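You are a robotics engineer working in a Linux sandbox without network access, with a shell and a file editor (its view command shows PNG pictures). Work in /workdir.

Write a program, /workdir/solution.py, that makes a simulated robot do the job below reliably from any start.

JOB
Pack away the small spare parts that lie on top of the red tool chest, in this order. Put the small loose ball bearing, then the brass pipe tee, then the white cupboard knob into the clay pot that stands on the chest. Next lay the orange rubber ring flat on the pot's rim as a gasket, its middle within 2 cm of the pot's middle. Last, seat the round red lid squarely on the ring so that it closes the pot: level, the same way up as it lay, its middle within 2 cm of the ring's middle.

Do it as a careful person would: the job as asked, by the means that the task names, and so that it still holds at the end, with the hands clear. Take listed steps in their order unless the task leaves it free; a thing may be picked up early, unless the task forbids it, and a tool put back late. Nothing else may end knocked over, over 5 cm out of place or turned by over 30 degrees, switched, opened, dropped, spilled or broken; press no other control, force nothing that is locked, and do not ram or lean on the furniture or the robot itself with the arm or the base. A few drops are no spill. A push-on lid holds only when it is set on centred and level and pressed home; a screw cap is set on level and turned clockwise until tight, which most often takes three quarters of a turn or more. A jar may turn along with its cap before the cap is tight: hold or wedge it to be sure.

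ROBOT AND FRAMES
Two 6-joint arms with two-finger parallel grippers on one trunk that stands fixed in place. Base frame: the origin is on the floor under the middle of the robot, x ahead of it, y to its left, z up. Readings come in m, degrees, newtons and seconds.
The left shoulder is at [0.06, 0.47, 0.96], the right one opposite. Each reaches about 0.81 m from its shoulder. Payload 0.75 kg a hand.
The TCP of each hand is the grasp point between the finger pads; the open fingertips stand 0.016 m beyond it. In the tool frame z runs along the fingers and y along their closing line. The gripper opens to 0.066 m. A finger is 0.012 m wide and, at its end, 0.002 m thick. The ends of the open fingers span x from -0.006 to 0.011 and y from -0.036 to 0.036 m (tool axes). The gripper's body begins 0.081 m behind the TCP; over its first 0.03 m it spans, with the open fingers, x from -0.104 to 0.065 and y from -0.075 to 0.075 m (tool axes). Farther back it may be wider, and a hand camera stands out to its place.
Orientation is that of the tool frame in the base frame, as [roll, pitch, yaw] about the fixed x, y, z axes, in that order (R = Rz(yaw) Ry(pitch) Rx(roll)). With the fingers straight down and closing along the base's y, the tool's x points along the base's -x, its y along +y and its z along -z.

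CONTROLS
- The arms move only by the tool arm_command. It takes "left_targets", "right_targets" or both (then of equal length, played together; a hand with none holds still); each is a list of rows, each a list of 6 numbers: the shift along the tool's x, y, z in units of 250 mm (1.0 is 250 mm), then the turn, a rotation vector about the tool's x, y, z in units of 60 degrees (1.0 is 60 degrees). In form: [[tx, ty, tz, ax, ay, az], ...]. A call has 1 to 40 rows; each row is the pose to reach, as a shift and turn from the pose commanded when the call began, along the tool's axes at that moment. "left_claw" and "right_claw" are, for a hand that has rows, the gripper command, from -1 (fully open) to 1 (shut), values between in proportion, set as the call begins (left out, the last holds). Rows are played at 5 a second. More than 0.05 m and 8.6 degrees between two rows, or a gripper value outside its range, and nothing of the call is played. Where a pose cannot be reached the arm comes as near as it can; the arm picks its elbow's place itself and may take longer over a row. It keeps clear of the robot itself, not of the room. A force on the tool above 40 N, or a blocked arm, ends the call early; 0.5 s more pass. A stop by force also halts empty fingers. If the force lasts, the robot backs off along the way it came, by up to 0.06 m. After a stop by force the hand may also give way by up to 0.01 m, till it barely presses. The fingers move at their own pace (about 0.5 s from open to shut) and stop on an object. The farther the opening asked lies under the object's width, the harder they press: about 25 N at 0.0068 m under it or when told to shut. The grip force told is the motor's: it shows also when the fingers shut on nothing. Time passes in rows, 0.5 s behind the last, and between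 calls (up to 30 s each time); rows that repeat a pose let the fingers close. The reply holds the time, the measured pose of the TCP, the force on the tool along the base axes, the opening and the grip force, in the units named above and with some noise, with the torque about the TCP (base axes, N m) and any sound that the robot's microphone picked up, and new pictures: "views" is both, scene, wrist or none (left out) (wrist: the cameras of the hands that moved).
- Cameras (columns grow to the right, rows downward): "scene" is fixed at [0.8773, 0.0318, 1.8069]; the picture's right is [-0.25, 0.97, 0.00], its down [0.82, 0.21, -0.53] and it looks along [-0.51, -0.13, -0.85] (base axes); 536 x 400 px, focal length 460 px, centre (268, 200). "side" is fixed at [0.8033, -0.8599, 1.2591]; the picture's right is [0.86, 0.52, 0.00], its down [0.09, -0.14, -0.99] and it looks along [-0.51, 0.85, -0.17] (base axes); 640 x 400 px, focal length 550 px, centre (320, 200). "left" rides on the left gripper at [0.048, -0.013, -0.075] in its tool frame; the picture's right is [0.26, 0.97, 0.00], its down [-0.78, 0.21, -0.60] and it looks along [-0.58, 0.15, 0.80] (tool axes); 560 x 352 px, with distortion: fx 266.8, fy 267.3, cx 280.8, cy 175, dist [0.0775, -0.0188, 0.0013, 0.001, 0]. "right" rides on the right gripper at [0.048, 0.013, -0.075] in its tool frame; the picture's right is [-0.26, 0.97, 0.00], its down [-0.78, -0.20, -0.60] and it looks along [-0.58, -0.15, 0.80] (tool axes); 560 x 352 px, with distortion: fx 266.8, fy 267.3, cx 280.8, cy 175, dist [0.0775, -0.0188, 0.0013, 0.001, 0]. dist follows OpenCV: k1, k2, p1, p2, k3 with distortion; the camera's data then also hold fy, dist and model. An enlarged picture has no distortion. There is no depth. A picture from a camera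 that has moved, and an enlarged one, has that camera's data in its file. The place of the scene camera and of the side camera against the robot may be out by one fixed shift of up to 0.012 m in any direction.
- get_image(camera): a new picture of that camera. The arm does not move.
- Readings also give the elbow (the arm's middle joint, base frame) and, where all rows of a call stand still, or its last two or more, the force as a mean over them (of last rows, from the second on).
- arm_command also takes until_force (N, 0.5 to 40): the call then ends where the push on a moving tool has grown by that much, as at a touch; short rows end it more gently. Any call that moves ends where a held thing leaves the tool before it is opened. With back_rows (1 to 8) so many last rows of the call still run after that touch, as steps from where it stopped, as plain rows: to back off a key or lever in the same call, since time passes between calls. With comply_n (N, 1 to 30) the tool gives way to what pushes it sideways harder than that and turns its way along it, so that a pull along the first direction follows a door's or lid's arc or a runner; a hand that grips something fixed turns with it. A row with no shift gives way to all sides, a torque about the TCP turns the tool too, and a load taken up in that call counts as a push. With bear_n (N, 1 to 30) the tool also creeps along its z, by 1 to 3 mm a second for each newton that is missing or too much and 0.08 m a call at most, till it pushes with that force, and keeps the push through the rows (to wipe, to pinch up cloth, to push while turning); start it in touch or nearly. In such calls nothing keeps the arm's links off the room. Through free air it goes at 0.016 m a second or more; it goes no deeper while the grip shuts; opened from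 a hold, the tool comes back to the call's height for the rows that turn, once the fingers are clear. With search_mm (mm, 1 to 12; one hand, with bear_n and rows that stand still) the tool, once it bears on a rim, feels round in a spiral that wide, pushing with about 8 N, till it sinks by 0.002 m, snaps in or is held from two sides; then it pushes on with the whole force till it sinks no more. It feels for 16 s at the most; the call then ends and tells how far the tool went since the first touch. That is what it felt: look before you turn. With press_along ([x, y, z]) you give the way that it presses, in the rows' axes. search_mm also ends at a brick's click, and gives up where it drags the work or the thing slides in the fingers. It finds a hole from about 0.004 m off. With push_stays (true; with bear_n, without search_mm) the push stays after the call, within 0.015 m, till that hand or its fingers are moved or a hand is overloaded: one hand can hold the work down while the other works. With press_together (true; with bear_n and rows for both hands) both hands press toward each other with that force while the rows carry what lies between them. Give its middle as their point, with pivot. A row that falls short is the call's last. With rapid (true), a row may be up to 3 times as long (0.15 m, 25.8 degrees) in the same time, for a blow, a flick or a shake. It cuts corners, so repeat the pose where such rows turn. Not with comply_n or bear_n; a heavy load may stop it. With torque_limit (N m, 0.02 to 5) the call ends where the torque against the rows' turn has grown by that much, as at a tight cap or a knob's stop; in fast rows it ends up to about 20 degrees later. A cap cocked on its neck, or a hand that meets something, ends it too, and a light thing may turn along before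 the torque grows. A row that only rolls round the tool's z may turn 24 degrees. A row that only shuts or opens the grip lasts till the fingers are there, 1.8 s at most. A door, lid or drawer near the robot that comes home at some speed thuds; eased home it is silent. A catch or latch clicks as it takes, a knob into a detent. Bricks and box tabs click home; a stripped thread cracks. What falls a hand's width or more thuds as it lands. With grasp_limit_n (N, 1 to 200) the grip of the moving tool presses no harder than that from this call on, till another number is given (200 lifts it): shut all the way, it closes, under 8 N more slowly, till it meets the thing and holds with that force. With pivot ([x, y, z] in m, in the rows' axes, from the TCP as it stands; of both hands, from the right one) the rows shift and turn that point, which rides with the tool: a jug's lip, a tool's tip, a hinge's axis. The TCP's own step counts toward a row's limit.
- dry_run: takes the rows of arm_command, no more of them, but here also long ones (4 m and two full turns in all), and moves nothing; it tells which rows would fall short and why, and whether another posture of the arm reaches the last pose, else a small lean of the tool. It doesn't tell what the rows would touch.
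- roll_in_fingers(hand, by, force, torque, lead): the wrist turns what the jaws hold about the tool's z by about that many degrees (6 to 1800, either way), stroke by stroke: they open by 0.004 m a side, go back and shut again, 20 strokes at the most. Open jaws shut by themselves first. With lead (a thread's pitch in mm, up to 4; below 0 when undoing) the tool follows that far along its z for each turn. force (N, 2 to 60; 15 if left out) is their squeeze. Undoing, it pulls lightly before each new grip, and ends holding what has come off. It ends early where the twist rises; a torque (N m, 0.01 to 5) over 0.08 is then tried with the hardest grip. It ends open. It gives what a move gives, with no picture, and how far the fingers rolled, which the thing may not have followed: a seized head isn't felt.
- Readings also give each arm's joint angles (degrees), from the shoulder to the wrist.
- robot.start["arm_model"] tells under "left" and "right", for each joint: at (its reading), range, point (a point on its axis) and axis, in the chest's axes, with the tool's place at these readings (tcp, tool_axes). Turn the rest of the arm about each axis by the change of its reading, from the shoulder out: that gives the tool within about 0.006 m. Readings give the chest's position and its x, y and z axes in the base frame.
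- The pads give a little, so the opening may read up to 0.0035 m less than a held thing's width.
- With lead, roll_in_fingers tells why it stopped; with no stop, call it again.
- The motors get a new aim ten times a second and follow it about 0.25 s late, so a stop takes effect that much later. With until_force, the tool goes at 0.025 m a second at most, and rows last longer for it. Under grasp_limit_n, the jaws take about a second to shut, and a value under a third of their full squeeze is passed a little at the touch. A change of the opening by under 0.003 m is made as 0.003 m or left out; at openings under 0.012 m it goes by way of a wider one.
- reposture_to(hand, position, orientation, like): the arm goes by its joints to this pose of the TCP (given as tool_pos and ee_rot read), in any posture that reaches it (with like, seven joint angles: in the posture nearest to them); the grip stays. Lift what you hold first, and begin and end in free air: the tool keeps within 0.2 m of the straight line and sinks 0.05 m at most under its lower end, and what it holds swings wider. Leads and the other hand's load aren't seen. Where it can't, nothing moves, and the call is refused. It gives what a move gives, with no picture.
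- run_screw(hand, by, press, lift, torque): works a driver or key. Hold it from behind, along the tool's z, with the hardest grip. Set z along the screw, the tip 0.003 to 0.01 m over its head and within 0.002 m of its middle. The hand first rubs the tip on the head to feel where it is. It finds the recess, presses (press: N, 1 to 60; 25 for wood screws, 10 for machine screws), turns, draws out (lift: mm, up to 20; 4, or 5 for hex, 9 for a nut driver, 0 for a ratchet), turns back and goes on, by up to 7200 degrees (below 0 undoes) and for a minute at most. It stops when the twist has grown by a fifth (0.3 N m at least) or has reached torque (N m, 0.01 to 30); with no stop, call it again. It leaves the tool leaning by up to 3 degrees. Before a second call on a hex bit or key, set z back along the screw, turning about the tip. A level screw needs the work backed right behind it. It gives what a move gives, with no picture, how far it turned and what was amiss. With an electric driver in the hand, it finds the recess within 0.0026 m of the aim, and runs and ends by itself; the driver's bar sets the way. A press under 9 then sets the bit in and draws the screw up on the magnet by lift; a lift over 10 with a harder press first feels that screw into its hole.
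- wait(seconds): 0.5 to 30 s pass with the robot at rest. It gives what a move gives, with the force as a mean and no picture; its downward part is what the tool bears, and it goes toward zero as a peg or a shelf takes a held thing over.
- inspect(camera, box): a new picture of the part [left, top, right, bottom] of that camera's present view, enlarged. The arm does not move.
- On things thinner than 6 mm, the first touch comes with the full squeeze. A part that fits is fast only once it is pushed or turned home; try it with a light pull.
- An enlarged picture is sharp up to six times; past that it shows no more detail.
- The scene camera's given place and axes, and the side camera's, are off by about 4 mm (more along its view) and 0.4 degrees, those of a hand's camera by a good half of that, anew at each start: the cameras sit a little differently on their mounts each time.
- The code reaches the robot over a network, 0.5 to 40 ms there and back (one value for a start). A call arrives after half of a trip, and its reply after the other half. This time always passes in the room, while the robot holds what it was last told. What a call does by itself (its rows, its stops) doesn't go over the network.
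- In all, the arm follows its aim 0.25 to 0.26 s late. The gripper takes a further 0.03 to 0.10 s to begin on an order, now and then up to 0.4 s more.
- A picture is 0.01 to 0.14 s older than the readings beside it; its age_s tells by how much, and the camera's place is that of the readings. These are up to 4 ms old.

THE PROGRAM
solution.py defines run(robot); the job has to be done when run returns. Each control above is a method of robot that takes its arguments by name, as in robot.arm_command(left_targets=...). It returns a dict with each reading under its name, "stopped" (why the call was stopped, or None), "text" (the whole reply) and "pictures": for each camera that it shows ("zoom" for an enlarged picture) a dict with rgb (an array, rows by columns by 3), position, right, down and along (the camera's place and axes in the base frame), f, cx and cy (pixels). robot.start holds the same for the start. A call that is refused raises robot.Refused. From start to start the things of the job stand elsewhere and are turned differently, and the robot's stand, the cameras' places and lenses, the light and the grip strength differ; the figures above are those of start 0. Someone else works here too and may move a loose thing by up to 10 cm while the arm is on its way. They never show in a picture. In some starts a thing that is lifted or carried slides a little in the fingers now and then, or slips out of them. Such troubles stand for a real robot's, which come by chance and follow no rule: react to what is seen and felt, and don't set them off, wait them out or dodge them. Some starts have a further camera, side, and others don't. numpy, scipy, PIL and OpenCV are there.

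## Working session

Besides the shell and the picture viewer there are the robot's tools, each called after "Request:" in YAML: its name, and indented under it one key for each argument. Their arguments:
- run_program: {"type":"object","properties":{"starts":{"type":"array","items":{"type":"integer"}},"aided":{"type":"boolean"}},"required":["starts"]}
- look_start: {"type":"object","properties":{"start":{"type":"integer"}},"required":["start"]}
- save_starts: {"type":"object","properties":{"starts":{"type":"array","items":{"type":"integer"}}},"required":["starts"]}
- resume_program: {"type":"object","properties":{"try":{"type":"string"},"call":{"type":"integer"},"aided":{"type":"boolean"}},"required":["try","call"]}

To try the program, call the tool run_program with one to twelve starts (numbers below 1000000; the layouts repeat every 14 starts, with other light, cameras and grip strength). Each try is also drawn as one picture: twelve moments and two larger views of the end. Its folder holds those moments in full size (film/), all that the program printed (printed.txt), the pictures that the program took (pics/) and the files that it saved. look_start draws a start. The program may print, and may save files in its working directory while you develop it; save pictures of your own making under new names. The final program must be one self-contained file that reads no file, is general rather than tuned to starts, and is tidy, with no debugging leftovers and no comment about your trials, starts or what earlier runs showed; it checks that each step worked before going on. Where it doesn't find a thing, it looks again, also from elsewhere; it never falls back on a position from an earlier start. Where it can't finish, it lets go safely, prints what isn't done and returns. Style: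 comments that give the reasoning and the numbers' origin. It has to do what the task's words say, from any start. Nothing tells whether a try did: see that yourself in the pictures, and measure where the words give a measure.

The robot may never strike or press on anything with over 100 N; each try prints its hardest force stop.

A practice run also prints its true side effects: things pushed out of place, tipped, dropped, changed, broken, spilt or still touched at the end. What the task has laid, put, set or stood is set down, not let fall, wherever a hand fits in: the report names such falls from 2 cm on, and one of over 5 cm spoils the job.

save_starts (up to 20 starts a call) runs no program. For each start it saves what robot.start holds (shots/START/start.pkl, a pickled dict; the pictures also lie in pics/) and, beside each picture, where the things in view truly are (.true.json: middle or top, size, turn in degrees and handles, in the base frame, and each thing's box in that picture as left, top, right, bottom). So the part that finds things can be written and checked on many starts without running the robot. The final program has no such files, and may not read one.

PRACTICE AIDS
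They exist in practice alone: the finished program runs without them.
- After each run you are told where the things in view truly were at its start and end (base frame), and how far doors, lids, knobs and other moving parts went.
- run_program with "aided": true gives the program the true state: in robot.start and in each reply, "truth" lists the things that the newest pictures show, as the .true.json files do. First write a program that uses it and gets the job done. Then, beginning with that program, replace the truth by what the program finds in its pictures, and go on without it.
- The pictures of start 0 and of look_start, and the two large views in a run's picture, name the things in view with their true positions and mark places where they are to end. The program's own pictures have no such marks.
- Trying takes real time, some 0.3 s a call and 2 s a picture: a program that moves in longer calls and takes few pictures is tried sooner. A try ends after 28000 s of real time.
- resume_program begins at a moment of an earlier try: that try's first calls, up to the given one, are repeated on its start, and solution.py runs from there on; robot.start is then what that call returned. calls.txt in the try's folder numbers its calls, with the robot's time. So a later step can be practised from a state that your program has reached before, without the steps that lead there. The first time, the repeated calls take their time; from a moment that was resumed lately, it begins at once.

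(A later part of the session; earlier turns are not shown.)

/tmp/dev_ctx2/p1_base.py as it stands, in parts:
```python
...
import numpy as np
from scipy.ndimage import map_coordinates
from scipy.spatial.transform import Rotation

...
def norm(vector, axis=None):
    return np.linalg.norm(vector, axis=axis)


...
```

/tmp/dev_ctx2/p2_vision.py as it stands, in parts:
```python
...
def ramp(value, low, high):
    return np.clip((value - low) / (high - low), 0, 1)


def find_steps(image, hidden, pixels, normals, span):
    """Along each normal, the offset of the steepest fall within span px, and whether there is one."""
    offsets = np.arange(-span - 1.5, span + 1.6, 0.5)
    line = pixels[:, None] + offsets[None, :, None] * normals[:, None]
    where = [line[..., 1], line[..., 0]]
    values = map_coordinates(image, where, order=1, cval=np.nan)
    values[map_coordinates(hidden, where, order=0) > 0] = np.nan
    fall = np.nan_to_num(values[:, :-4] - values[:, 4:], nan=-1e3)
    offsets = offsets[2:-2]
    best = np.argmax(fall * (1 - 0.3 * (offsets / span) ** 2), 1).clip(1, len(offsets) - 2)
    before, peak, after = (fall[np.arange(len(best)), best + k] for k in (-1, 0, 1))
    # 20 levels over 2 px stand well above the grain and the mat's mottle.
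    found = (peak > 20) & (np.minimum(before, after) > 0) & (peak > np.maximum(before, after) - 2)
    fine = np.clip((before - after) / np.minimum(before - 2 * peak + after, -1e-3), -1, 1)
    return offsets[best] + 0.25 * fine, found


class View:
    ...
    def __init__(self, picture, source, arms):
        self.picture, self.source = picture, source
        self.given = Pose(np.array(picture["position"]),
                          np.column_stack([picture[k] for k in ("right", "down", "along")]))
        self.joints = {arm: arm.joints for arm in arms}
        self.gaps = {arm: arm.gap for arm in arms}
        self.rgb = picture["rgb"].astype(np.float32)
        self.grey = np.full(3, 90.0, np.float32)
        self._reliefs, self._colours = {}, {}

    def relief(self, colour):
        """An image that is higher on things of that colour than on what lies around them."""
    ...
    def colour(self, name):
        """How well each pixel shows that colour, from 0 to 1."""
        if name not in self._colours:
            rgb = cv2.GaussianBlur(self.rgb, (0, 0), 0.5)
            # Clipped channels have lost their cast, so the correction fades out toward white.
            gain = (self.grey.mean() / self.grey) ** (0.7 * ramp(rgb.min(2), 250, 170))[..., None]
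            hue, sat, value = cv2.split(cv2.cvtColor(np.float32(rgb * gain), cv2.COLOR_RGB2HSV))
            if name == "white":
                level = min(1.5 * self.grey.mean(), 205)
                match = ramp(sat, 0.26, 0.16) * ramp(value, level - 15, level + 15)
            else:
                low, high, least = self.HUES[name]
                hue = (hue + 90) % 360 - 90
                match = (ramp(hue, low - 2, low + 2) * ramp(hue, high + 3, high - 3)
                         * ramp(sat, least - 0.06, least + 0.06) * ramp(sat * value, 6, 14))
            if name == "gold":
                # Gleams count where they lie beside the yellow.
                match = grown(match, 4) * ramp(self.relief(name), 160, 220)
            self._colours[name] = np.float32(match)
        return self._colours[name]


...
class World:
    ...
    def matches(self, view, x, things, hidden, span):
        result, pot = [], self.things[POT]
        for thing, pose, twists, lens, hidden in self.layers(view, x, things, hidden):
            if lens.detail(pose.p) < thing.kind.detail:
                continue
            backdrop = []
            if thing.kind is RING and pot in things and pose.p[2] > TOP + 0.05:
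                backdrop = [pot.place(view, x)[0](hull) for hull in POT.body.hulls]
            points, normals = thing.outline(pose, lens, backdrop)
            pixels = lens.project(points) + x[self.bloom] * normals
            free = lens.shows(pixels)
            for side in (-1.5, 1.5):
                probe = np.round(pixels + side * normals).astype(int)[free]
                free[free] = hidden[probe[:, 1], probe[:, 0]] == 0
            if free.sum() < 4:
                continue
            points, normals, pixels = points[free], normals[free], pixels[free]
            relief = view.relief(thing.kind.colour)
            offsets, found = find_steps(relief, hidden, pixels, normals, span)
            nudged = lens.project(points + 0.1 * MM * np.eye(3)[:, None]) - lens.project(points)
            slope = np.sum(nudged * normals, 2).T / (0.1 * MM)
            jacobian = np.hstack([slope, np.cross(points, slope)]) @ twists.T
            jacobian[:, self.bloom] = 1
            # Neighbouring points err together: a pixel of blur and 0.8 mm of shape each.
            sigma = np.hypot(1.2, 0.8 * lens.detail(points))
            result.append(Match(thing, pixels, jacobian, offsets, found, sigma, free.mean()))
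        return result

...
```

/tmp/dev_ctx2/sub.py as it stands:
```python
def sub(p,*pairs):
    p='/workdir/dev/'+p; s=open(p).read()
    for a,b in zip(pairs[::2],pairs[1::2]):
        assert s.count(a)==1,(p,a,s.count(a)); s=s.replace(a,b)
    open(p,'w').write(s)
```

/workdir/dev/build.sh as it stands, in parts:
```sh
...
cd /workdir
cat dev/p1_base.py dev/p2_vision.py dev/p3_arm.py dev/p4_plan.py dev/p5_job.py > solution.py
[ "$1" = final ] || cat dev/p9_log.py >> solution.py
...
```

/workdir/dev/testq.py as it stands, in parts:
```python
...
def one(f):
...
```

View /tmp/a.png

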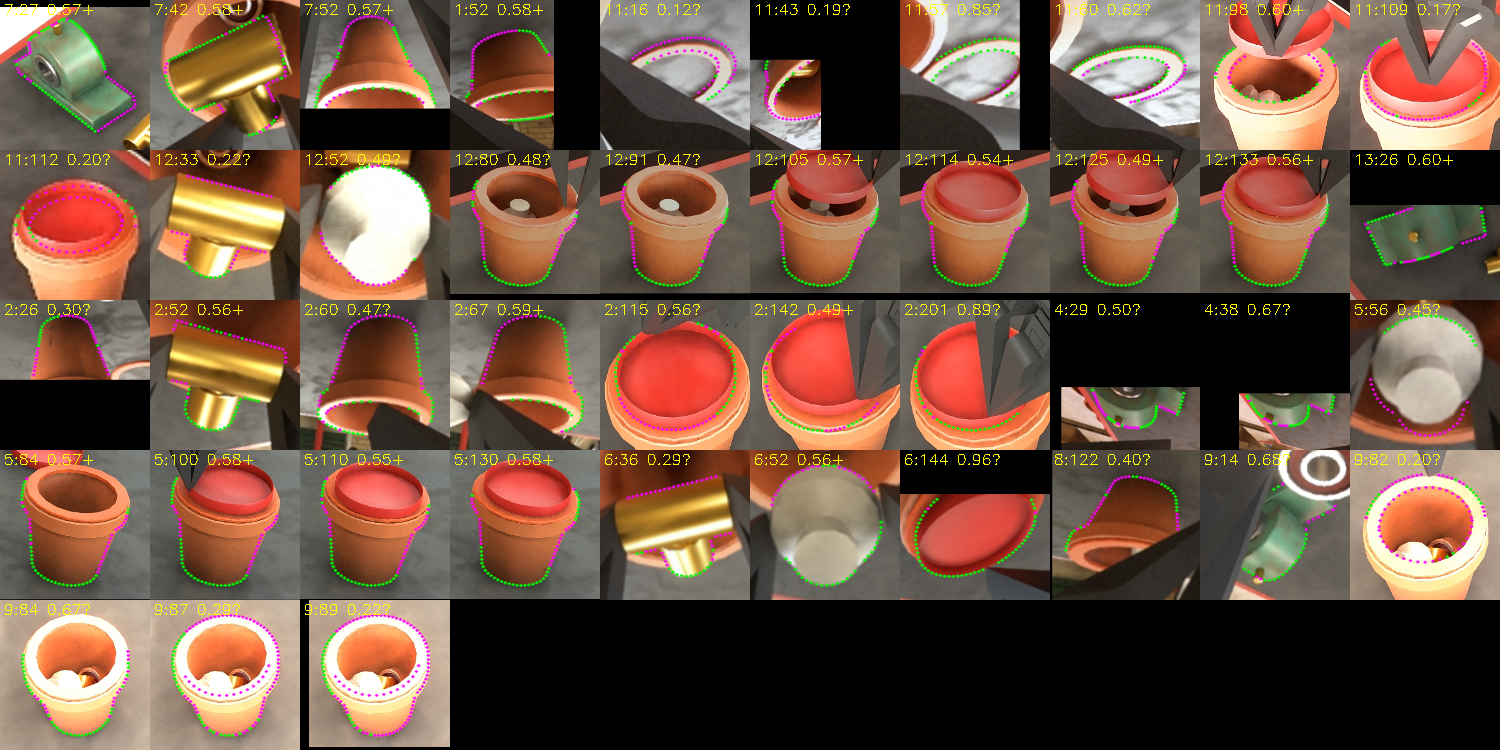

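```bash
cd /workdir; python3 - <<'E'
import sys; sys.path.insert(0,'dev')
from sub import sub
sub('p2_vision.py',
'''def find_steps(image, hidden, pixels, normals, span):
    """Along each normal, the offset of the steepest fall within span px, and whether there is one."""
    offsets = np.arange(-span - 1.5, span + 1.6, 0.5)
    line = pixels[:, None] + offsets[None, :, None] * normals[:, None]
    where = [line[..., 1], line[..., 0]]
    values = map_coordinates(image, where, order=1, cval=np.nan)
    values[map_coordinates(hidden, where, order=0) > 0] = np.nan
    fall = np.nan_to_num(values[:, :-4] - values[:, 4:], nan=-1e3)
''','''def find_steps(relief, rgb, hidden, pixels, normals, span):
    """Along each normal, the offset of the steepest step within span px, and whether there is
    one. The relief's fall counts most; any change of colour stands in where glare levels it."""
    offsets = np.arange(-span - 1.5, span + 1.6, 0.5)
    line = np.float32(pixels[:, None] + offsets[None, :, None] * normals[:, None])
    heights, colours = (cv2.remap(image, line, None, cv2.INTER_LINEAR) for image in (relief, rgb))
    fall = np.maximum(heights[:, :-4] - heights[:, 4:],
                      0.45 * norm(colours[:, :-4] - colours[:, 4:], 2))
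    covered = cv2.remap(hidden, line, None, cv2.INTER_NEAREST, borderValue=1)
    fall[(covered[:, :-4] | covered[:, 4:]) > 0] = -1e3
''',
'''            relief = view.relief(thing.kind.colour)
            offsets, found = find_steps(relief, hidden, pixels, normals, span)
''','''            offsets, found = find_steps(view.relief(thing.kind.colour), view.smooth, hidden,
                                        pixels, normals, span)
''',
'''        self.grey = np.full(3, 90.0, np.float32)
''','''        self.smooth = cv2.GaussianBlur(self.rgb, (0, 0), 0.7)
        self.grey = np.full(3, 90.0, np.float32)
''',
'''            if name == "gold":
                # Gleams''','''            if name == "orange":
                # Glare bleaches a level orange face to white, so white may be orange.
                match = np.maximum(match, 0.6 * ramp(rgb[..., 0], 235, 250) * ramp(hue, 0, 5) ** sat
                                   * ramp(rgb[..., 1], 200, 220))
            if name == "gold":
                # Gleams''')
sub('p2_vision.py','''0.6 * ramp(rgb[..., 0], 235, 250) * ramp(hue, 0, 5) ** sat
                                   * ramp(rgb[..., 1], 200, 220))''','''0.6 * ramp(rgb[..., 0], 230, 245)
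                                   * ramp(rgb[..., 1], 195, 215))''')
sub('p1_base.py','from scipy.ndimage import map_coordinates\n','')
E
time python3 dev/testq.py
```

```text
blk mat 248 mean 0.849 p10 0.75 unseen 2 missing 0
brg held 47 mean 0.969 p10 0.95 unseen 1 missing 0
brg mat 42 mean 0.950 p10 0.75 unseen 4 missing 0
knob held 40 mean 0.935 p10 0.87 unseen 0 missing 0
knob mat 132 mean 0.986 p10 0.96 unseen 0 missing 0
lid held 157 mean 0.947 p10 0.85 unseen 5 missing 0
lid mat 259 mean 0.971 p10 0.89 unseen 0 missing 0
lid top 72 mean 0.931 p10 0.83 unseen 1 missing 0
pot mat 565 mean 0.884 p10 0.68 unseen 10 missing 0
ring held 101 mean 0.931 p10 0.88 unseen 0 missing 0
ring mat 221 mean 0.947 p10 0.87 unseen 2 missing 0
ring top 108 mean 0.858 p10 0.68 unseen 3 missing 0
tee held 43 mean 0.841 p10 0.63 unseen 2 missing 0
tee mat 136 mean 0.964 p10 0.91 unseen 0 missing 0
58 bad
real	1m4.401s
user	2m1.985s
sys	0m4.077s
```

View /tmp/a.png

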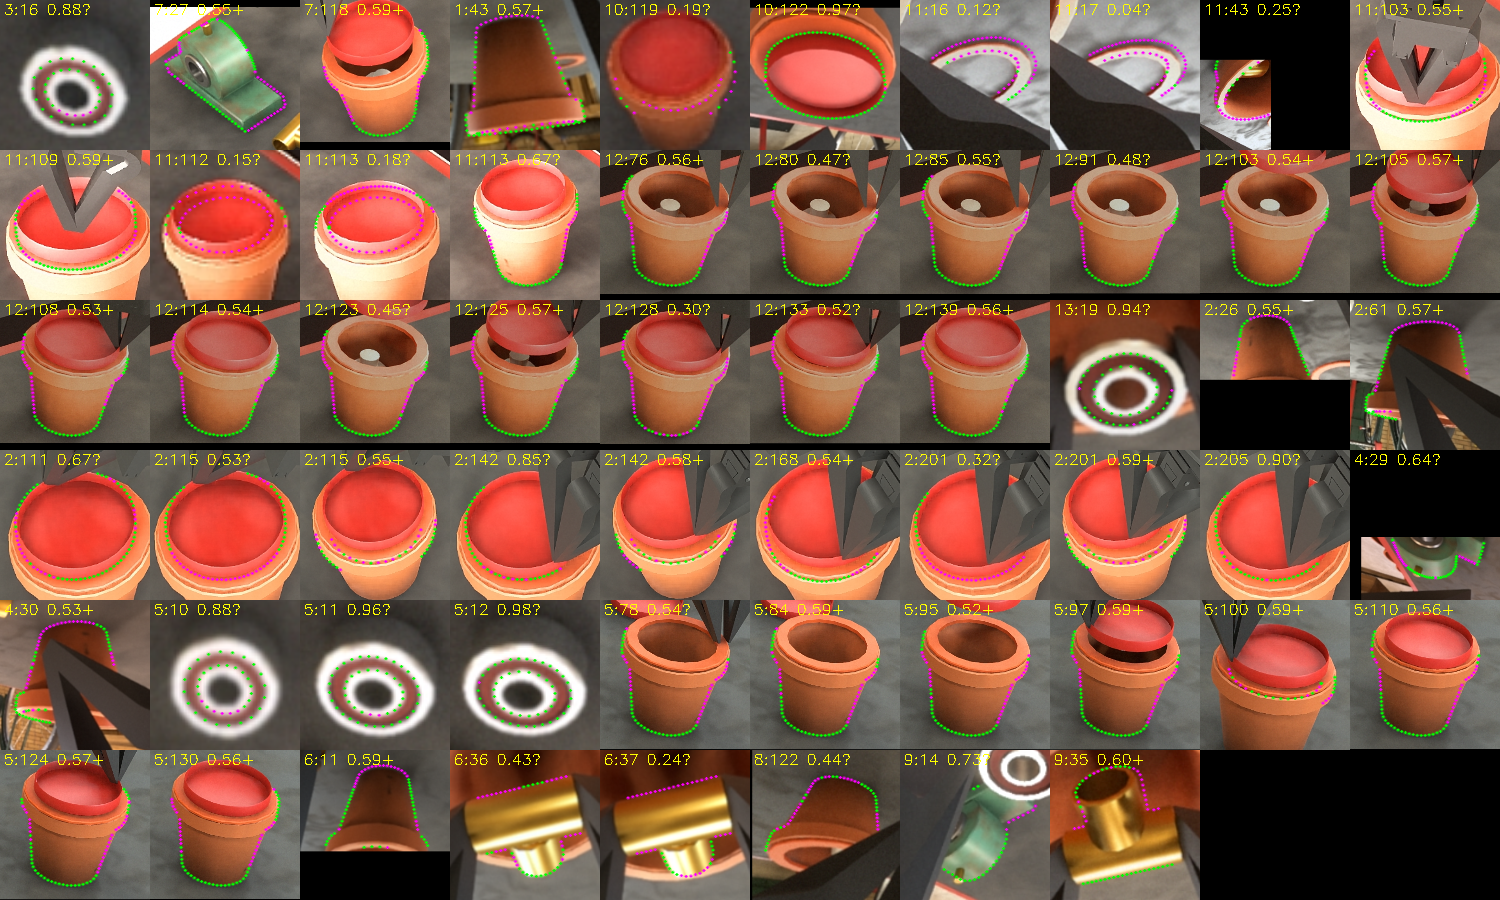

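```bash
cd /workdir && ls dev && wc -l dev/p*.py && cat dev/p1_base.py
```

```text
base0.py
build.sh
cases.py
fit0.py
geo.py
kin.py
mont.py
p1_base.py
p2_vision.py
p3_arm.py
p4_plan.py
p5_job.py
p9_log.py
replay.py
replay_h.py
slips.py
sub.py
testdet.py
testfind.py
testfing.py
testq.py
testtee.py
testtrack.py
truth.py
zoomlog.py
  265 dev/p1_base.py
  651 dev/p2_vision.py
  151 dev/p3_arm.py
  175 dev/p4_plan.py
  488 dev/p5_job.py
   26 dev/p9_log.py
 1756 total
"""Put the bearing, the tee and the knob into the clay pot; close it with the ring and the lid.

The arms' readings are off by degrees and the cameras' places by millimetres, while the lid
overlaps the ring by 2 mm. So every picture is fitted with the outlines of the things, and one
Kalman filter draws from these fits where the things are and how arms and cameras are off.
All motion is planned in that corrected frame. Units are metres and radians; shapes are in mm.
"""
from dataclasses import dataclass, field

import cv2
import numpy as np
from scipy.spatial.transform import Rotation

MM = 1e-3
DEG = np.pi / 180
UP = np.array([0.0, 0.0, 1.0])

# The chest's top, measured in enlarged pictures: a dark mat inside a red border.
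TOP = 0.898
MAT_SIZE = np.array([0.410, 0.639])
BORDER = 0.014


class Trouble(Exception):
    """The present attempt has failed; another one may work."""


class Slip(Trouble):
    """The hand has lost what it held."""


class GiveUp(Exception):
    """The job cannot be finished."""


# ---------------------------------------------------------------- geometry

def turn_x(a):
    c, s = np.cos(a), np.sin(a)
    return np.array([[1.0, 0, 0], [0, c, -s], [0, s, c]])


def turn_y(a):
    c, s = np.cos(a), np.sin(a)
    return np.array([[c, 0, s], [0, 1.0, 0], [-s, 0, c]])


def turn_z(a):
    c, s = np.cos(a), np.sin(a)
    return np.array([[c, -s, 0], [s, c, 0], [0, 0, 1.0]])


def turn(vector):
    return cv2.Rodrigues(np.array(vector, float))[0]


def turn_vector(matrix):
    return Rotation.from_matrix(matrix).as_rotvec()


def wrap(angle):
    return (angle + np.pi) % (2 * np.pi) - np.pi


def norm(vector, axis=None):
    return np.linalg.norm(vector, axis=axis)


@dataclass
class Pose:
    """A frame: its origin p and its axes, the columns of R."""
    p: np.ndarray
    R: np.ndarray

    def __call__(self, points):
        return points @ self.R.T + self.p

    def __mul__(self, other):
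        return Pose(self(other.p), self.R @ other.R)

    def inverse(self):
        return Pose(-self.R.T @ self.p, self.R.T)

    def shifted(self, shift):
        return Pose(self.p + shift, self.R)

    def nudged(self, error):
        """Shifted by error[:3] and turned about its own origin by error[3:]."""
        return Pose(self.p + error[:3], turn(error[3:]) @ self.R)

    def toward(self, other, part):
        return Pose(self.p + part * (other.p - self.p),
                    turn(part * turn_vector(other.R @ self.R.T)) @ self.R)


BASE = Pose(np.zeros(3), np.eye(3))


def free_twists(axes, origin):
    """Rows (velocity at the base's origin, spin) for three shifts and three turns about origin."""
    return np.block([[axes.T, np.zeros((3, 3))], [np.cross(origin, axes.T), axes.T]])


# ---------------------------------------------------------------- the arms' geometry

# From the task's text and robot.start["arm_model"].
SHOULDERS = {"left": np.array([0.06, 0.47, 0.96]), "right": np.array([0.06, -0.47, 0.96])}
UPPER_ARM, FOREARM, HAND_LENGTH = 0.3059, 0.300, 0.1998
TOOL_AXES = np.array([[0, 0, 1.0], [0, 1, 0], [-1, 0, 0]])
FULL_GAP = 0.066

# Joints as counted here: waist, shoulder (down from level), elbow (from straight), forearm
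# roll, wrist bend, hand roll. The limits keep well inside the true ones, and the wrist stays
# 8 mm short of the stretched arm's length, near which the arm no longer follows a pose.
JOINT_LOW = np.array([-120, -125, 0, -80, 15, -150]) * DEG
JOINT_HIGH = np.array([120, -12, 150, 80, 119, 150]) * DEG
REACH = UPPER_ARM + FOREARM - 0.008


def forward(side, q):
    """The tool's pose, the joints' axes and a point on each axis."""
    waist = turn_z(q[0])
    upper = waist @ turn_y(q[1])
    fore = upper @ turn_y(q[2])
    rolled = fore @ turn_x(q[3])
    hand = rolled @ turn_y(q[4]) @ turn_x(q[5])
    shoulder = SHOULDERS[side]
    elbow = shoulder + UPPER_ARM * upper[:, 0]
    wrist = elbow + FOREARM * fore[:, 0]
    axes = np.array([UP, upper[:, 1], fore[:, 1], fore[:, 0], rolled[:, 1], hand[:, 0]])
    points = np.array([shoulder, shoulder, elbow, wrist, wrist, wrist])
    return Pose(wrist + HAND_LENGTH * hand[:, 0], hand @ TOOL_AXES), axes, points


def inverse(side, tool):
    """Joints for a tool pose, elbow up; out of reach the elbow comes out straight."""
    wrist = tool.p - HAND_LENGTH * tool.R[:, 2] - SHOULDERS[side]
    cos = (wrist @ wrist - UPPER_ARM ** 2 - FOREARM ** 2) / (2 * UPPER_ARM * FOREARM)
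    elbow = np.arccos(min(max(cos, -1), 1))
    waist = np.arctan2(wrist[1], wrist[0])
    shoulder = -(np.arctan2(wrist[2], np.hypot(wrist[0], wrist[1]))
                 + np.arctan2(FOREARM * np.sin(elbow), UPPER_ARM + FOREARM * np.cos(elbow)))
    rest = (turn_z(waist) @ turn_y(shoulder + elbow)).T @ tool.R @ TOOL_AXES.T
    return np.array([waist, shoulder, elbow, np.arctan2(rest[1, 0], -rest[2, 0]),
                     np.arccos(min(max(rest[0, 0], -1), 1)), np.arctan2(rest[0, 1], rest[0, 2])])


def hand_axes(heading, tilt):
    """Fingers down, leaning by tilt toward heading. The closing line stays level."""
    return turn_z(heading) @ turn_y(-tilt) @ np.diag([-1.0, 1, -1])


def heading_from(side, point):
    return np.arctan2(point[1] - SHOULDERS[side][1], point[0] - SHOULDERS[side][0])


# A finger as the hand's camera shows it (tool axes, mm, y counted from its inner tip): a wedge
# whose end lies 4 mm off the tool's axis, and a rounded block behind it.
WEDGE_END = np.array([[x, y, 16] for x in (-1.0, 9.1) for y in (-0.1, 1.5)])
WEDGE_ROOT = np.array([[x, y, -31.2] for x in (-18.8, 17.8) for y in (4.8, 24.1)])
FINGER_BLOCK = np.array(
    [[18 + 10.6 * np.cos(a), y, -50.4 + 10.6 * np.sin(a)]
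     for a in np.arange(-60, 91, 30) * DEG for y in (6, 28)]
    + [[-27, y, -48] for y in (6, 28)] + WEDGE_ROOT.tolist())
TIP = np.array([4.0, 0, 16]) * MM


def both_fingers(points, gap):
    one = points * MM + [0, gap / 2, 0]
    return [one, one * [1, -1, 1]]


def finger_hulls(gap):
    return both_fingers(np.vstack([WEDGE_END, WEDGE_ROOT]), gap) + both_fingers(FINGER_BLOCK, gap)


def grid(xs, ys, z):
    return np.array([[x, y, z] for x in xs for y in ys], float)


# Points on the hand for clearance tests. The body's spans are the task's: the fingers' rail,
# the camera and the housing opposite it.
FINGER_SKIN = np.vstack(
    [WEDGE_END + t * (WEDGE_ROOT - WEDGE_END) for t in np.linspace(0, 1, 13)]
    + [[[x, y + t * dy, 16 - 47.2 * t]] for t in np.linspace(0, 1, 7)
       for x, y, dy in ((4 - 4.5 * t, 1.5, 22.6), (4 - 4.5 * t, -0.1, 4.9))]
    + [FINGER_BLOCK, grid((-20, 0, 20), (7, 28), -65)])
BODY_SKIN = MM * np.vstack([grid((-22, 0, 22), np.linspace(-75, 75, 11), -81),
                            grid((36, 52, 68), (-26, -9, 9, 26), -68),
                            grid((-104, -84, -63, -42), (-26, 0, 26), -85)])


def hand_skin(gap):
    return np.vstack(both_fingers(FINGER_SKIN, gap) + [BODY_SKIN])


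# ---------------------------------------------------------------- the things' shapes

def circle(radius, z, n=32):
    a = np.arange(n) * 2 * np.pi / n
    return MM * np.column_stack([radius * np.cos(a), radius * np.sin(a), np.full(n, z)])


def lathe(*profile, n=32):
    """A convex solid of revolution through the given (radius, height) pairs."""
    return np.vstack([circle(radius, z, n) for radius, z in profile])


def lying(radius, start, end, axis, centre):
    """A cylinder along x (axis 0) or y (axis 1)."""
    points = lathe((radius, start), (radius, end), n=20)
    return points[:, [2, 0, 1] if axis == 0 else [0, 2, 1]] + MM * np.array(centre)


@dataclass
class Figure:
    """A union of convex point sets, perhaps with a round hole (its upper and lower circle)."""
    hulls: list
    hole: tuple = None
    through: bool = True


@dataclass(eq=False)
class Kind:
    name: str
    body: Figure            # what it hides in a picture
    colour: str
    posts: list             # upright cylinders round it, to keep clear of: x, y, radius, height
    mark: Figure = None     # the part that shows the colour, where that isn't the whole body
    yaws: list = field(default_factory=lambda: [0.0])
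    width: float = 0.0      # between the fingers
    detail: float = 0.0     # px per mm that a picture needs to show it
    least_fit: float = 0.0  # share of the outline that has to fit where it is newly found


# All sizes were measured in enlarged pictures; each origin is the middle of the thing's foot.
POT_HEIGHT, POT_MOUTH, POT_FLOOR, POT_FLOOR_RADIUS = 0.072, 0.0345, 0.005, 0.0235
RING_HEIGHT = 0.003
POT = Kind("clay pot",
           Figure([lathe((41.4, 60), (41.4, 71), (40.5, 72)), lathe((26.6, 0), (35.7, 60))],
                  (circle(35, 72, 40), circle(34.2, 67, 40)), through=False),
           "orange", [(0, 0, 42, 72)])
RING = Kind("rubber ring",
            Figure([lathe((39.8, 0), (39.8, 3))], (circle(31, 3, 40), circle(31, 0, 40))),
            "orange", [(0, 0, 40, 3)], width=0.009)
LID = Kind("red lid", Figure([lathe((33.7, 0), (33.7, 10))]),
           "red", [(0, 0, 34, 10)], width=0.001)
# The bearing's steel mirrors the mat, so it is known by its red seal.
BEARING = Kind("ball bearing", Figure([lathe((13.3, 0), (13.3, 10), n=24)]),
               "red", [(0, 0, 13, 10)], width=0.026, detail=0.9,
               mark=Figure([lathe((10.4, 9.6), n=24)], (circle(7, 9.6, 20), circle(7, 9.5, 20))))
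TEE = Kind("pipe tee",
           Figure([lying(9, -17, 17, 0, (0, -6.5, 9)), lying(9, -6.5, 15.5, 1, (0, 0, 9))]),
           "gold", [(-9, -6.5, 11, 18), (9, -6.5, 11, 18), (0, 7, 11, 18)],
           yaws=list(np.arange(0, 360, 15) * DEG), detail=0.8, least_fit=0.75)
KNOB = Kind("cupboard knob",
            Figure([lathe((11, 0), (15.5, 4.5), (15, 9.5), (7, 14), n=20),
                    lathe((7, 14), (8, 24), n=20)]),
            "white", [(0, 0, 16, 12), (0, 0, 8, 24)], width=0.031, detail=0.8)
BLOCK = Kind("bearing block",
             Figure([MM * np.vstack([grid((-55, 55), (-20, 20), z) for z in (0, 12)]),
                     lying(30, -15, 15, 1, (0, 0, 34))]),
             "green", [(-15, 0, 23, 62), (15, 0, 23, 62), (0, 0, 18, 75),
                       (-38, 0, 27, 13), (38, 0, 27, 13)],
             yaws=list(np.arange(0, 180, 10) * DEG))
```

```bash
cd /workdir && sed -n 1,420p dev/p2_vision.py
```

```text
# ---------------------------------------------------------------- pictures

class Lens:
    """A camera at a pose (x right, y down, z along) with a picture's intrinsics."""

    def __init__(self, pose, picture):
        self.pose = pose
        self.focal = np.array([picture["f"], picture.get("fy", picture["f"])])
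        self.centre = np.array([picture["cx"], picture["cy"]])
        self.dist = picture.get("dist")
        self.size = np.array(picture["rgb"].shape[1::-1])

    def depth(self, points):
        return (points - self.pose.p) @ self.pose.R[:, 2]

    def detail(self, points):
        """Pixels per millimetre."""
        return MM * self.focal[0] / np.maximum(self.depth(points), 0.004)

    def project(self, points):
        local = (points - self.pose.p) @ self.pose.R
        xy = local[..., :2] / np.maximum(local[..., 2:], 0.004)
        if self.dist is not None:
            k1, k2, p1, p2, k3 = self.dist
            # The polynomial holds only within the picture; beyond it, it is kept constant.
            x, y = np.clip(xy[..., 0], -1.3, 1.3), np.clip(xy[..., 1], -0.9, 0.9)
            r2 = x * x + y * y
            xy = (xy * (1 + r2 * (k1 + r2 * (k2 + r2 * k3)))[..., None]
                  + np.stack([2 * p1 * x * y + p2 * (r2 + 2 * x * x),
                              p1 * (r2 + 2 * y * y) + 2 * p2 * x * y], -1))
        return self.centre + self.focal * xy

    def on_level(self, pixel, near):
        """The point at near's height that shows at pixel (Newton steps from near)."""
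        point = np.array(near, float)
        for _ in range(4):
            uv = self.project(point + MM * np.array([[0, 0, 0], [1, 0, 0], [0, 1, 0]]))
            point[:2] += MM * np.linalg.lstsq((uv[1:] - uv[0]).T, pixel - uv[0], rcond=None)[0]
        return point

    def shows(self, pixels, margin=3):
        return np.all((pixels > margin) & (pixels < self.size - 1 - margin), axis=-1)


def hull_of(pixels):
    return cv2.convexHull(pixels.astype(np.float32), returnPoints=False)[:, 0]


def outward_normals(polygon):
    edges = np.roll(polygon, -1, 0) - polygon
    normals = edges[:, ::-1] * [1, -1] / (norm(edges, 1)[:, None] + 1e-9)
    return normals * np.sign(np.sum(normals * (polygon - polygon.mean(0))) + 1e-9)


def within(polygon, pixels, margin):
    normals = outward_normals(polygon)
    return np.all(pixels @ normals.T - np.sum(normals * polygon, 1) < margin, axis=1)


def hole_outline(figure, pose, lens):
    """A hole's visible edge: its points, the normals into it, and which lie on its upper circle."""
    upper, lower = pose(figure.hole[0]), pose(figure.hole[1])
    pixels = lens.project(upper)
    normals = -outward_normals(pixels)
    normals = normals + np.roll(normals, 1, 0)
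    normals /= norm(normals, 1)[:, None] + 1e-9
    on_upper = np.sum((pixels - lens.project(lower)) * normals, 1) > 0
    return np.where(on_upper[:, None], upper, lower), normals, on_upper


def outline(figure, pose, lens, backdrop=()):
    """Points on a figure's outline, some 4 px apart, and the outward normals in the picture.
    Before the backdrop (hulls of its own colour) the outer edge is left out."""
    polygons, pieces = [], []
    for hull in figure.hulls:
        points = pose(hull)
        pixels = lens.project(points)
        order = hull_of(pixels)
        points, polygon = points[order], pixels[order]
        lengths = norm(np.roll(polygon, -1, 0) - polygon, 1) + 1e-9
        ends = np.concatenate([[0], np.cumsum(lengths)])
        count = int(np.clip(ends[-1] / 4, 16, 80))
        along = (np.arange(count) + 0.5) * ends[-1] / count
        i = np.searchsorted(ends, along) - 1
        t = ((along - ends[i]) / lengths[i])[:, None]
        polygons.append(polygon)
        pieces.append((points[i] * (1 - t) + np.roll(points, -1, 0)[i] * t,
                       outward_normals(polygon)[i]))
    found = []
    for k, (points, normals) in enumerate(pieces):
        free = np.ones(len(points), bool)
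        for polygon in polygons[:k] + polygons[k + 1:]:
            free &= ~within(polygon, lens.project(points), 1.5)
        for pixels in map(lens.project, backdrop):
            free &= ~within(pixels[hull_of(pixels)], lens.project(points), -2.0)
        found.append((points[free], normals[free]))
    if figure.hole:
        points, normals, on_upper = hole_outline(figure, pose, lens)
        sharp = on_upper | figure.through
        found.append((points[sharp], normals[sharp]))
    return np.vstack([f[0] for f in found]), np.vstack([f[1] for f in found])


def fill(mask, pixels, value=1):
    corners = np.clip(pixels[hull_of(pixels)], -4000, 4000)
    cv2.fillConvexPoly(mask, np.round(corners * 8).astype(np.int32), value, shift=3)


def silhouette(figure, pose, lens):
    mask = np.zeros(lens.size[::-1], np.uint8)
    for hull in figure.hulls:
        fill(mask, lens.project(pose(hull)))
    if figure.hole and figure.through:
        fill(mask, lens.project(hole_outline(figure, pose, lens)[0]), 0)
    return mask


def grown(mask, pixels):
    return cv2.dilate(mask, cv2.getStructuringElement(cv2.MORPH_ELLIPSE, (2 * pixels + 1,) * 2))


def ramp(value, low, high):
    return np.clip((value - low) / (high - low), 0, 1)


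def find_steps(relief, rgb, hidden, pixels, normals, span):
    """Along each normal, the offset of the steepest step within span px, and whether there is
    one. The relief's fall counts most; any change of colour stands in where glare levels it."""
    offsets = np.arange(-span - 1.5, span + 1.6, 0.5)
    line = np.float32(pixels[:, None] + offsets[None, :, None] * normals[:, None])
    heights, colours = (cv2.remap(image, line, None, cv2.INTER_LINEAR) for image in (relief, rgb))
    fall = np.maximum(heights[:, :-4] - heights[:, 4:],
                      0.45 * norm(colours[:, :-4] - colours[:, 4:], 2))
    covered = cv2.remap(hidden, line, None, cv2.INTER_NEAREST, borderValue=1)
    fall[(covered[:, :-4] | covered[:, 4:]) > 0] = -1e3
    offsets = offsets[2:-2]
    best = np.argmax(fall * (1 - 0.3 * (offsets / span) ** 2), 1).clip(1, len(offsets) - 2)
    before, peak, after = (fall[np.arange(len(best)), best + k] for k in (-1, 0, 1))
    # 20 levels over 2 px stand well above the grain and the mat's mottle.
    found = (peak > 20) & (np.minimum(before, after) > 0) & (peak > np.maximum(before, after) - 2)
    fine = np.clip((before - after) / np.minimum(before - 2 * peak + after, -1e-3), -1, 1)
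    return offsets[best] + 0.25 * fine, found


class View:
    """One picture, with the arms' readings at that moment."""

    # Hue from and to in degrees, with room for overexposure, which turns red and orange
    # toward yellow; then the least saturation.
    HUES = {"red": (-28, 12, 0.20), "orange": (11, 42, 0.20),
            "gold": (30, 64, 0.27), "green": (75, 180, 0.11)}

    def __init__(self, picture, source, arms):
        self.picture, self.source = picture, source
        self.given = Pose(np.array(picture["position"]),
                          np.column_stack([picture[k] for k in ("right", "down", "along")]))
        self.joints = {arm: arm.joints for arm in arms}
        self.gaps = {arm: arm.gap for arm in arms}
        self.rgb = picture["rgb"].astype(np.float32)
        self.smooth = cv2.GaussianBlur(self.rgb, (0, 0), 0.7)
        self.grey = np.full(3, 90.0, np.float32)
        self._reliefs, self._colours = {}, {}

    def relief(self, colour):
        """An image that is higher on things of that colour than on what lies around them."""
        if colour not in self._reliefs:
            r, g, b = cv2.split(self.rgb)
            if colour == "red":
                # Capped, so that a gleam on the lid's wall is no edge; orange counts against it.
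                image = 2 * np.minimum(r - g, 110) - 4 * np.maximum(g - b - 0.1 * (r - g) - 8, 0)
            elif colour == "gold":
                # Brass is either deep yellow or gleams white; the cap hides its stripes.
                image = 2.5 * np.minimum(np.maximum(250 * (g - b) / (g + 20), r - 130), 100)
            elif colour == "green":
                image = 4 * g - 3 * r - b
            elif colour == "dark":
                image = -0.7 * (r + g + b)
            else:
                image = 2 * r - b
            self._reliefs[colour] = cv2.GaussianBlur(image, (0, 0), 0.7)
        return self._reliefs[colour]

    def balance(self, mat):
        """Take the mat, which is grey, as the measure of colour cast and brightness."""
        pixels = self.rgb[mat > 0][::7]
        pixels = pixels[np.ptp(pixels, axis=1) < 0.3 * pixels.max(1)] if len(pixels) else pixels
        if len(pixels) > 200:
            self.grey = np.median(pixels, 0)
            self._colours.clear()

    def colour(self, name):
        """How well each pixel shows that colour, from 0 to 1."""
        if name not in self._colours:
            rgb = cv2.GaussianBlur(self.rgb, (0, 0), 0.5)
            # Clipped channels have lost their cast, so the correction fades out toward white.
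            gain = (self.grey.mean() / self.grey) ** (0.7 * ramp(rgb.min(2), 250, 170))[..., None]
            hue, sat, value = cv2.split(cv2.cvtColor(np.float32(rgb * gain), cv2.COLOR_RGB2HSV))
            if name == "white":
                level = min(1.5 * self.grey.mean(), 205)
                match = ramp(sat, 0.26, 0.16) * ramp(value, level - 15, level + 15)
            else:
                low, high, least = self.HUES[name]
                hue = (hue + 90) % 360 - 90
                match = (ramp(hue, low - 2, low + 2) * ramp(hue, high + 3, high - 3)
                         * ramp(sat, least - 0.06, least + 0.06) * ramp(sat * value, 6, 14))
            if name == "orange":
                # Glare bleaches a level orange face to white, so white may be orange.
                match = np.maximum(match, 0.6 * ramp(rgb[..., 0], 230, 245)
                                   * ramp(rgb[..., 1], 195, 215))
            if name == "gold":
                # Gleams count where they lie beside the yellow.
                match = grown(match, 4) * ramp(self.relief(name), 160, 220)
            self._colours[name] = np.float32(match)
        return self._colours[name]


# ---------------------------------------------------------------- what is known

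class Belief:
    """One Gaussian over all small errors: of the things' poses, the cameras and the joints."""

    def __init__(self):
        self.mean, self.cov = np.zeros(0), np.zeros((0, 0))

    def add(self, sigma):
        block = slice(len(self.mean), len(self.mean) + len(sigma))
        self.mean = np.pad(self.mean, (0, len(sigma)))
        self.cov = np.pad(self.cov, (0, len(sigma)))
        self.cov[block, block] = np.diag(np.square(sigma))
        return block

    def fade(self, block, keep, cov):
        """Keep that share of what is known of a block; the rest returns to the prior cov."""
        self.mean[block] *= keep
        self.cov[block, :] *= keep
        self.cov[:, block] *= keep
        self.cov[block, block] += (1 - keep ** 2) * cov


def spread(shift, spin):
    """Covariance of a pose from its standard deviations in mm and degrees."""
    return np.diag(np.concatenate([np.ones(3) * shift * MM, np.ones(3) * spin * DEG]) ** 2)


class FixedCamera:
    def __init__(self, name, belief):
        self.name = name
        # The task: a shift of up to 12 mm, 4 mm more, and 0.4 degrees.
        self.block = belief.add([8 * MM] * 3 + [0.4 * DEG] * 3)

    def camera(self, view, x):
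        """The camera's true pose, and how each error moves it."""
        pose = view.given.nudged(x[self.block])
        twists = np.zeros((len(x), 6))
        twists[self.block] = free_twists(np.eye(3), pose.p)
        return pose, twists


class Thing:
    """A thing with its pose in the base frame or, while it is held, in that hand's tool frame."""

    def __init__(self, kind, belief):
        self.kind, self.belief = kind, belief
        self.block = belief.add(np.zeros(6))
        self.rest = None        # None while its place is not known
        self.last = None        # the spot on the mat where it was last known
        self.holder, self.width = None, 0.0
        self.slack = np.zeros((6, 6))   # how far it may have moved between two pictures

    def put(self, pose, cov, slack, holder=None):
        self.rest, self.slack, self.holder = pose, slack, holder
        self.belief.fade(self.block, 0, cov)

    def lay(self, point, yaw=0.0, doubt=10):
        """It lies level at about that point: only x, y and the yaw are uncertain."""
        spin = 10 * (len(self.kind.yaws) > 1)
        self.last = np.append(point[:2], TOP)
        self.put(Pose(np.array(point), turn_z(yaw)), spread((doubt, doubt, 0.3), (0.3, 0.3, spin)),
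                 spread((5, 5, 0), (0, 0, spin / 2)))

    def forget(self):
        if self.rest is not None:
            self.last = np.append(self.pose.p[:2], TOP)
        self.rest = self.holder = None

    @property
    def local(self):
        return self.rest.nudged(self.belief.mean[self.block])

    @property
    def pose(self):
        return self.holder.tool * self.local if self.holder else self.local

    def place(self, view, x):
        """Its pose at the time of a view, and how each error moves it."""
        frame, twists = BASE, np.zeros((len(x), 6))
        if self.holder:
            frame, twists = self.holder.true_tool(view.joints[self.holder], x)
        pose = frame * self.rest.nudged(x[self.block])
        twists[self.block] = free_twists(frame.R, pose.p)
        return pose, twists

    def outline(self, pose, lens, backdrop):
        return outline(self.kind.mark or self.kind.body, pose, lens, backdrop)


class MatEdge(Thing):
    """A side of the mat, along its own x with the border at +y: a landmark that never moves."""

    def __init__(self, belief, pose, length):
        super().__init__(Kind("mat", Figure([]), "border", []), belief)
        self.points = np.outer(np.linspace(-0.47, 0.47, 40) * length, [1, 0, 0])
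        self.put(pose, spread((4, 4, 0.5), (0.1, 0.1, 0.5)), np.zeros((6, 6)))

    def outline(self, pose, lens, backdrop):
        points = pose(self.points)
        points = points[lens.depth(points) > 0.03]
        pixels = lens.project(points)
        along = lens.project(points + MM * pose.R[:, 0]) - pixels
        inward = lens.project(points - MM * pose.R[:, 1]) - pixels
        normals = along[:, ::-1] * [1, -1] / (norm(along, 1)[:, None] + 1e-9)
        return points, normals * np.sign(np.sum(normals * inward, 1))[:, None]


@dataclass
class Match:
    """How one thing's outline fits a picture."""
    thing: Thing
    pixels: np.ndarray
    jacobian: np.ndarray    # px along the normal for each error in the belief
    offsets: np.ndarray     # px from the outline to the step found in the picture
    found: np.ndarray
    sigma: np.ndarray
    visible: float          # share of the outline

    @property
    def hits(self):
        return int(np.sum(self.found & (np.abs(self.offsets) < 0.8 * self.sigma)))

    @property
    def quality(self):
        return self.hits / max(len(self.offsets), 8)


class World:
    """Keeps the belief in step with the pictures."""

    def __init__(self):
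        self.belief = Belief()
        self.arms = []
        self.things = {kind: Thing(kind, self.belief)
                       for kind in (RING, POT, BLOCK, LID, BEARING, TEE, KNOB)}
        self.mat, self.edges = None, []
        # Blur and bloom make bright things look some tenths of a pixel larger.
        self.bloom = self.belief.add([0.0])

    def placed(self):
        return [thing for thing in self.things.values() if thing.rest is not None]

    def lens(self, view, x=None):
        return Lens(view.source.camera(view, self.belief.mean if x is None else x)[0], view.picture)

    def mat_mask(self, lens, margin):
        """The mat in a picture, grown by margin. It is drawn in tiles for the lens's distortion."""
        mask = np.zeros(lens.size[::-1], np.uint8)
        xs, ys = (np.linspace(-1, 1, 9) * (size / 2 + margin) for size in MAT_SIZE)
        for i in range(8):
            for j in range(8):
                tile = self.mat(grid(xs[i:i + 2], ys[j:j + 2], 0))
                if lens.depth(tile).min() > 0.01:
                    fill(mask, lens.project(tile))
        return mask

    def robot_mask(self, view, lens, x):
        """What the robot hides in a view."""
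        mask = np.zeros(lens.size[::-1], np.uint8)
        for arm in self.arms:
            tool = arm.true_tool(view.joints[arm], x)[0]
            hulls = [tool(hull) for hull in finger_hulls(view.gaps[arm])]
            if arm is not view.source:
                joints = forward(arm.name, view.joints[arm])[2]
                cube = 0.035 * np.vstack([grid((-1, 1), (-1, 1), z) for z in (-1, 1)])
                hulls += [tool(np.vstack([BODY_SKIN, BODY_SKIN - 0.06 * UP]))]
                hulls += [np.vstack([cube + a, cube + b]) for a, b in
                          ((joints[1], joints[2]), (joints[2], joints[3]),
                           (joints[3], tool(-0.12 * UP)))]
                hulls = [hull for hull in hulls if lens.depth(hull).min() > 0.05]
            for hull in hulls:
                fill(mask, lens.project(hull))
        return grown(mask, 3)

    def layers(self, view, x, things, hidden):
        """The things in view from near to far, each with what hides it."""
        pose, camera_twists = view.source.camera(view, x)
        lens = Lens(pose, view.picture)
        placed = [(thing, *thing.place(view, x)) for thing in things]

        def distance(entry):
            thing, pose, _ = entry
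            if thing.holder or not thing.kind.posts:
                return -np.inf if thing.holder else np.inf
            # What lies on the pot hides the pot, and the lid the ring, from wherever above.
            return norm((pose.p - lens.pose.p)[:2]) - 10 * max(pose.p[2] - TOP - 0.02, 0)

        for thing, pose, twists in sorted(placed, key=distance):
            hulls = thing.kind.body.hulls
            if hulls and not thing.holder:
                points = pose(np.vstack(hulls))
                if lens.depth(points).min() < 0.02 or not lens.shows(lens.project(points)).any():
                    continue
            yield thing, pose, twists - camera_twists, lens, hidden
            if hulls:
                hidden = hidden | grown(silhouette(thing.kind.body, pose, lens), 1)

    def matches(self, view, x, things, hidden, span):
        result, pot = [], self.things[POT]
        for thing, pose, twists, lens, hidden in self.layers(view, x, things, hidden):
            if lens.detail(pose.p) < thing.kind.detail:
```

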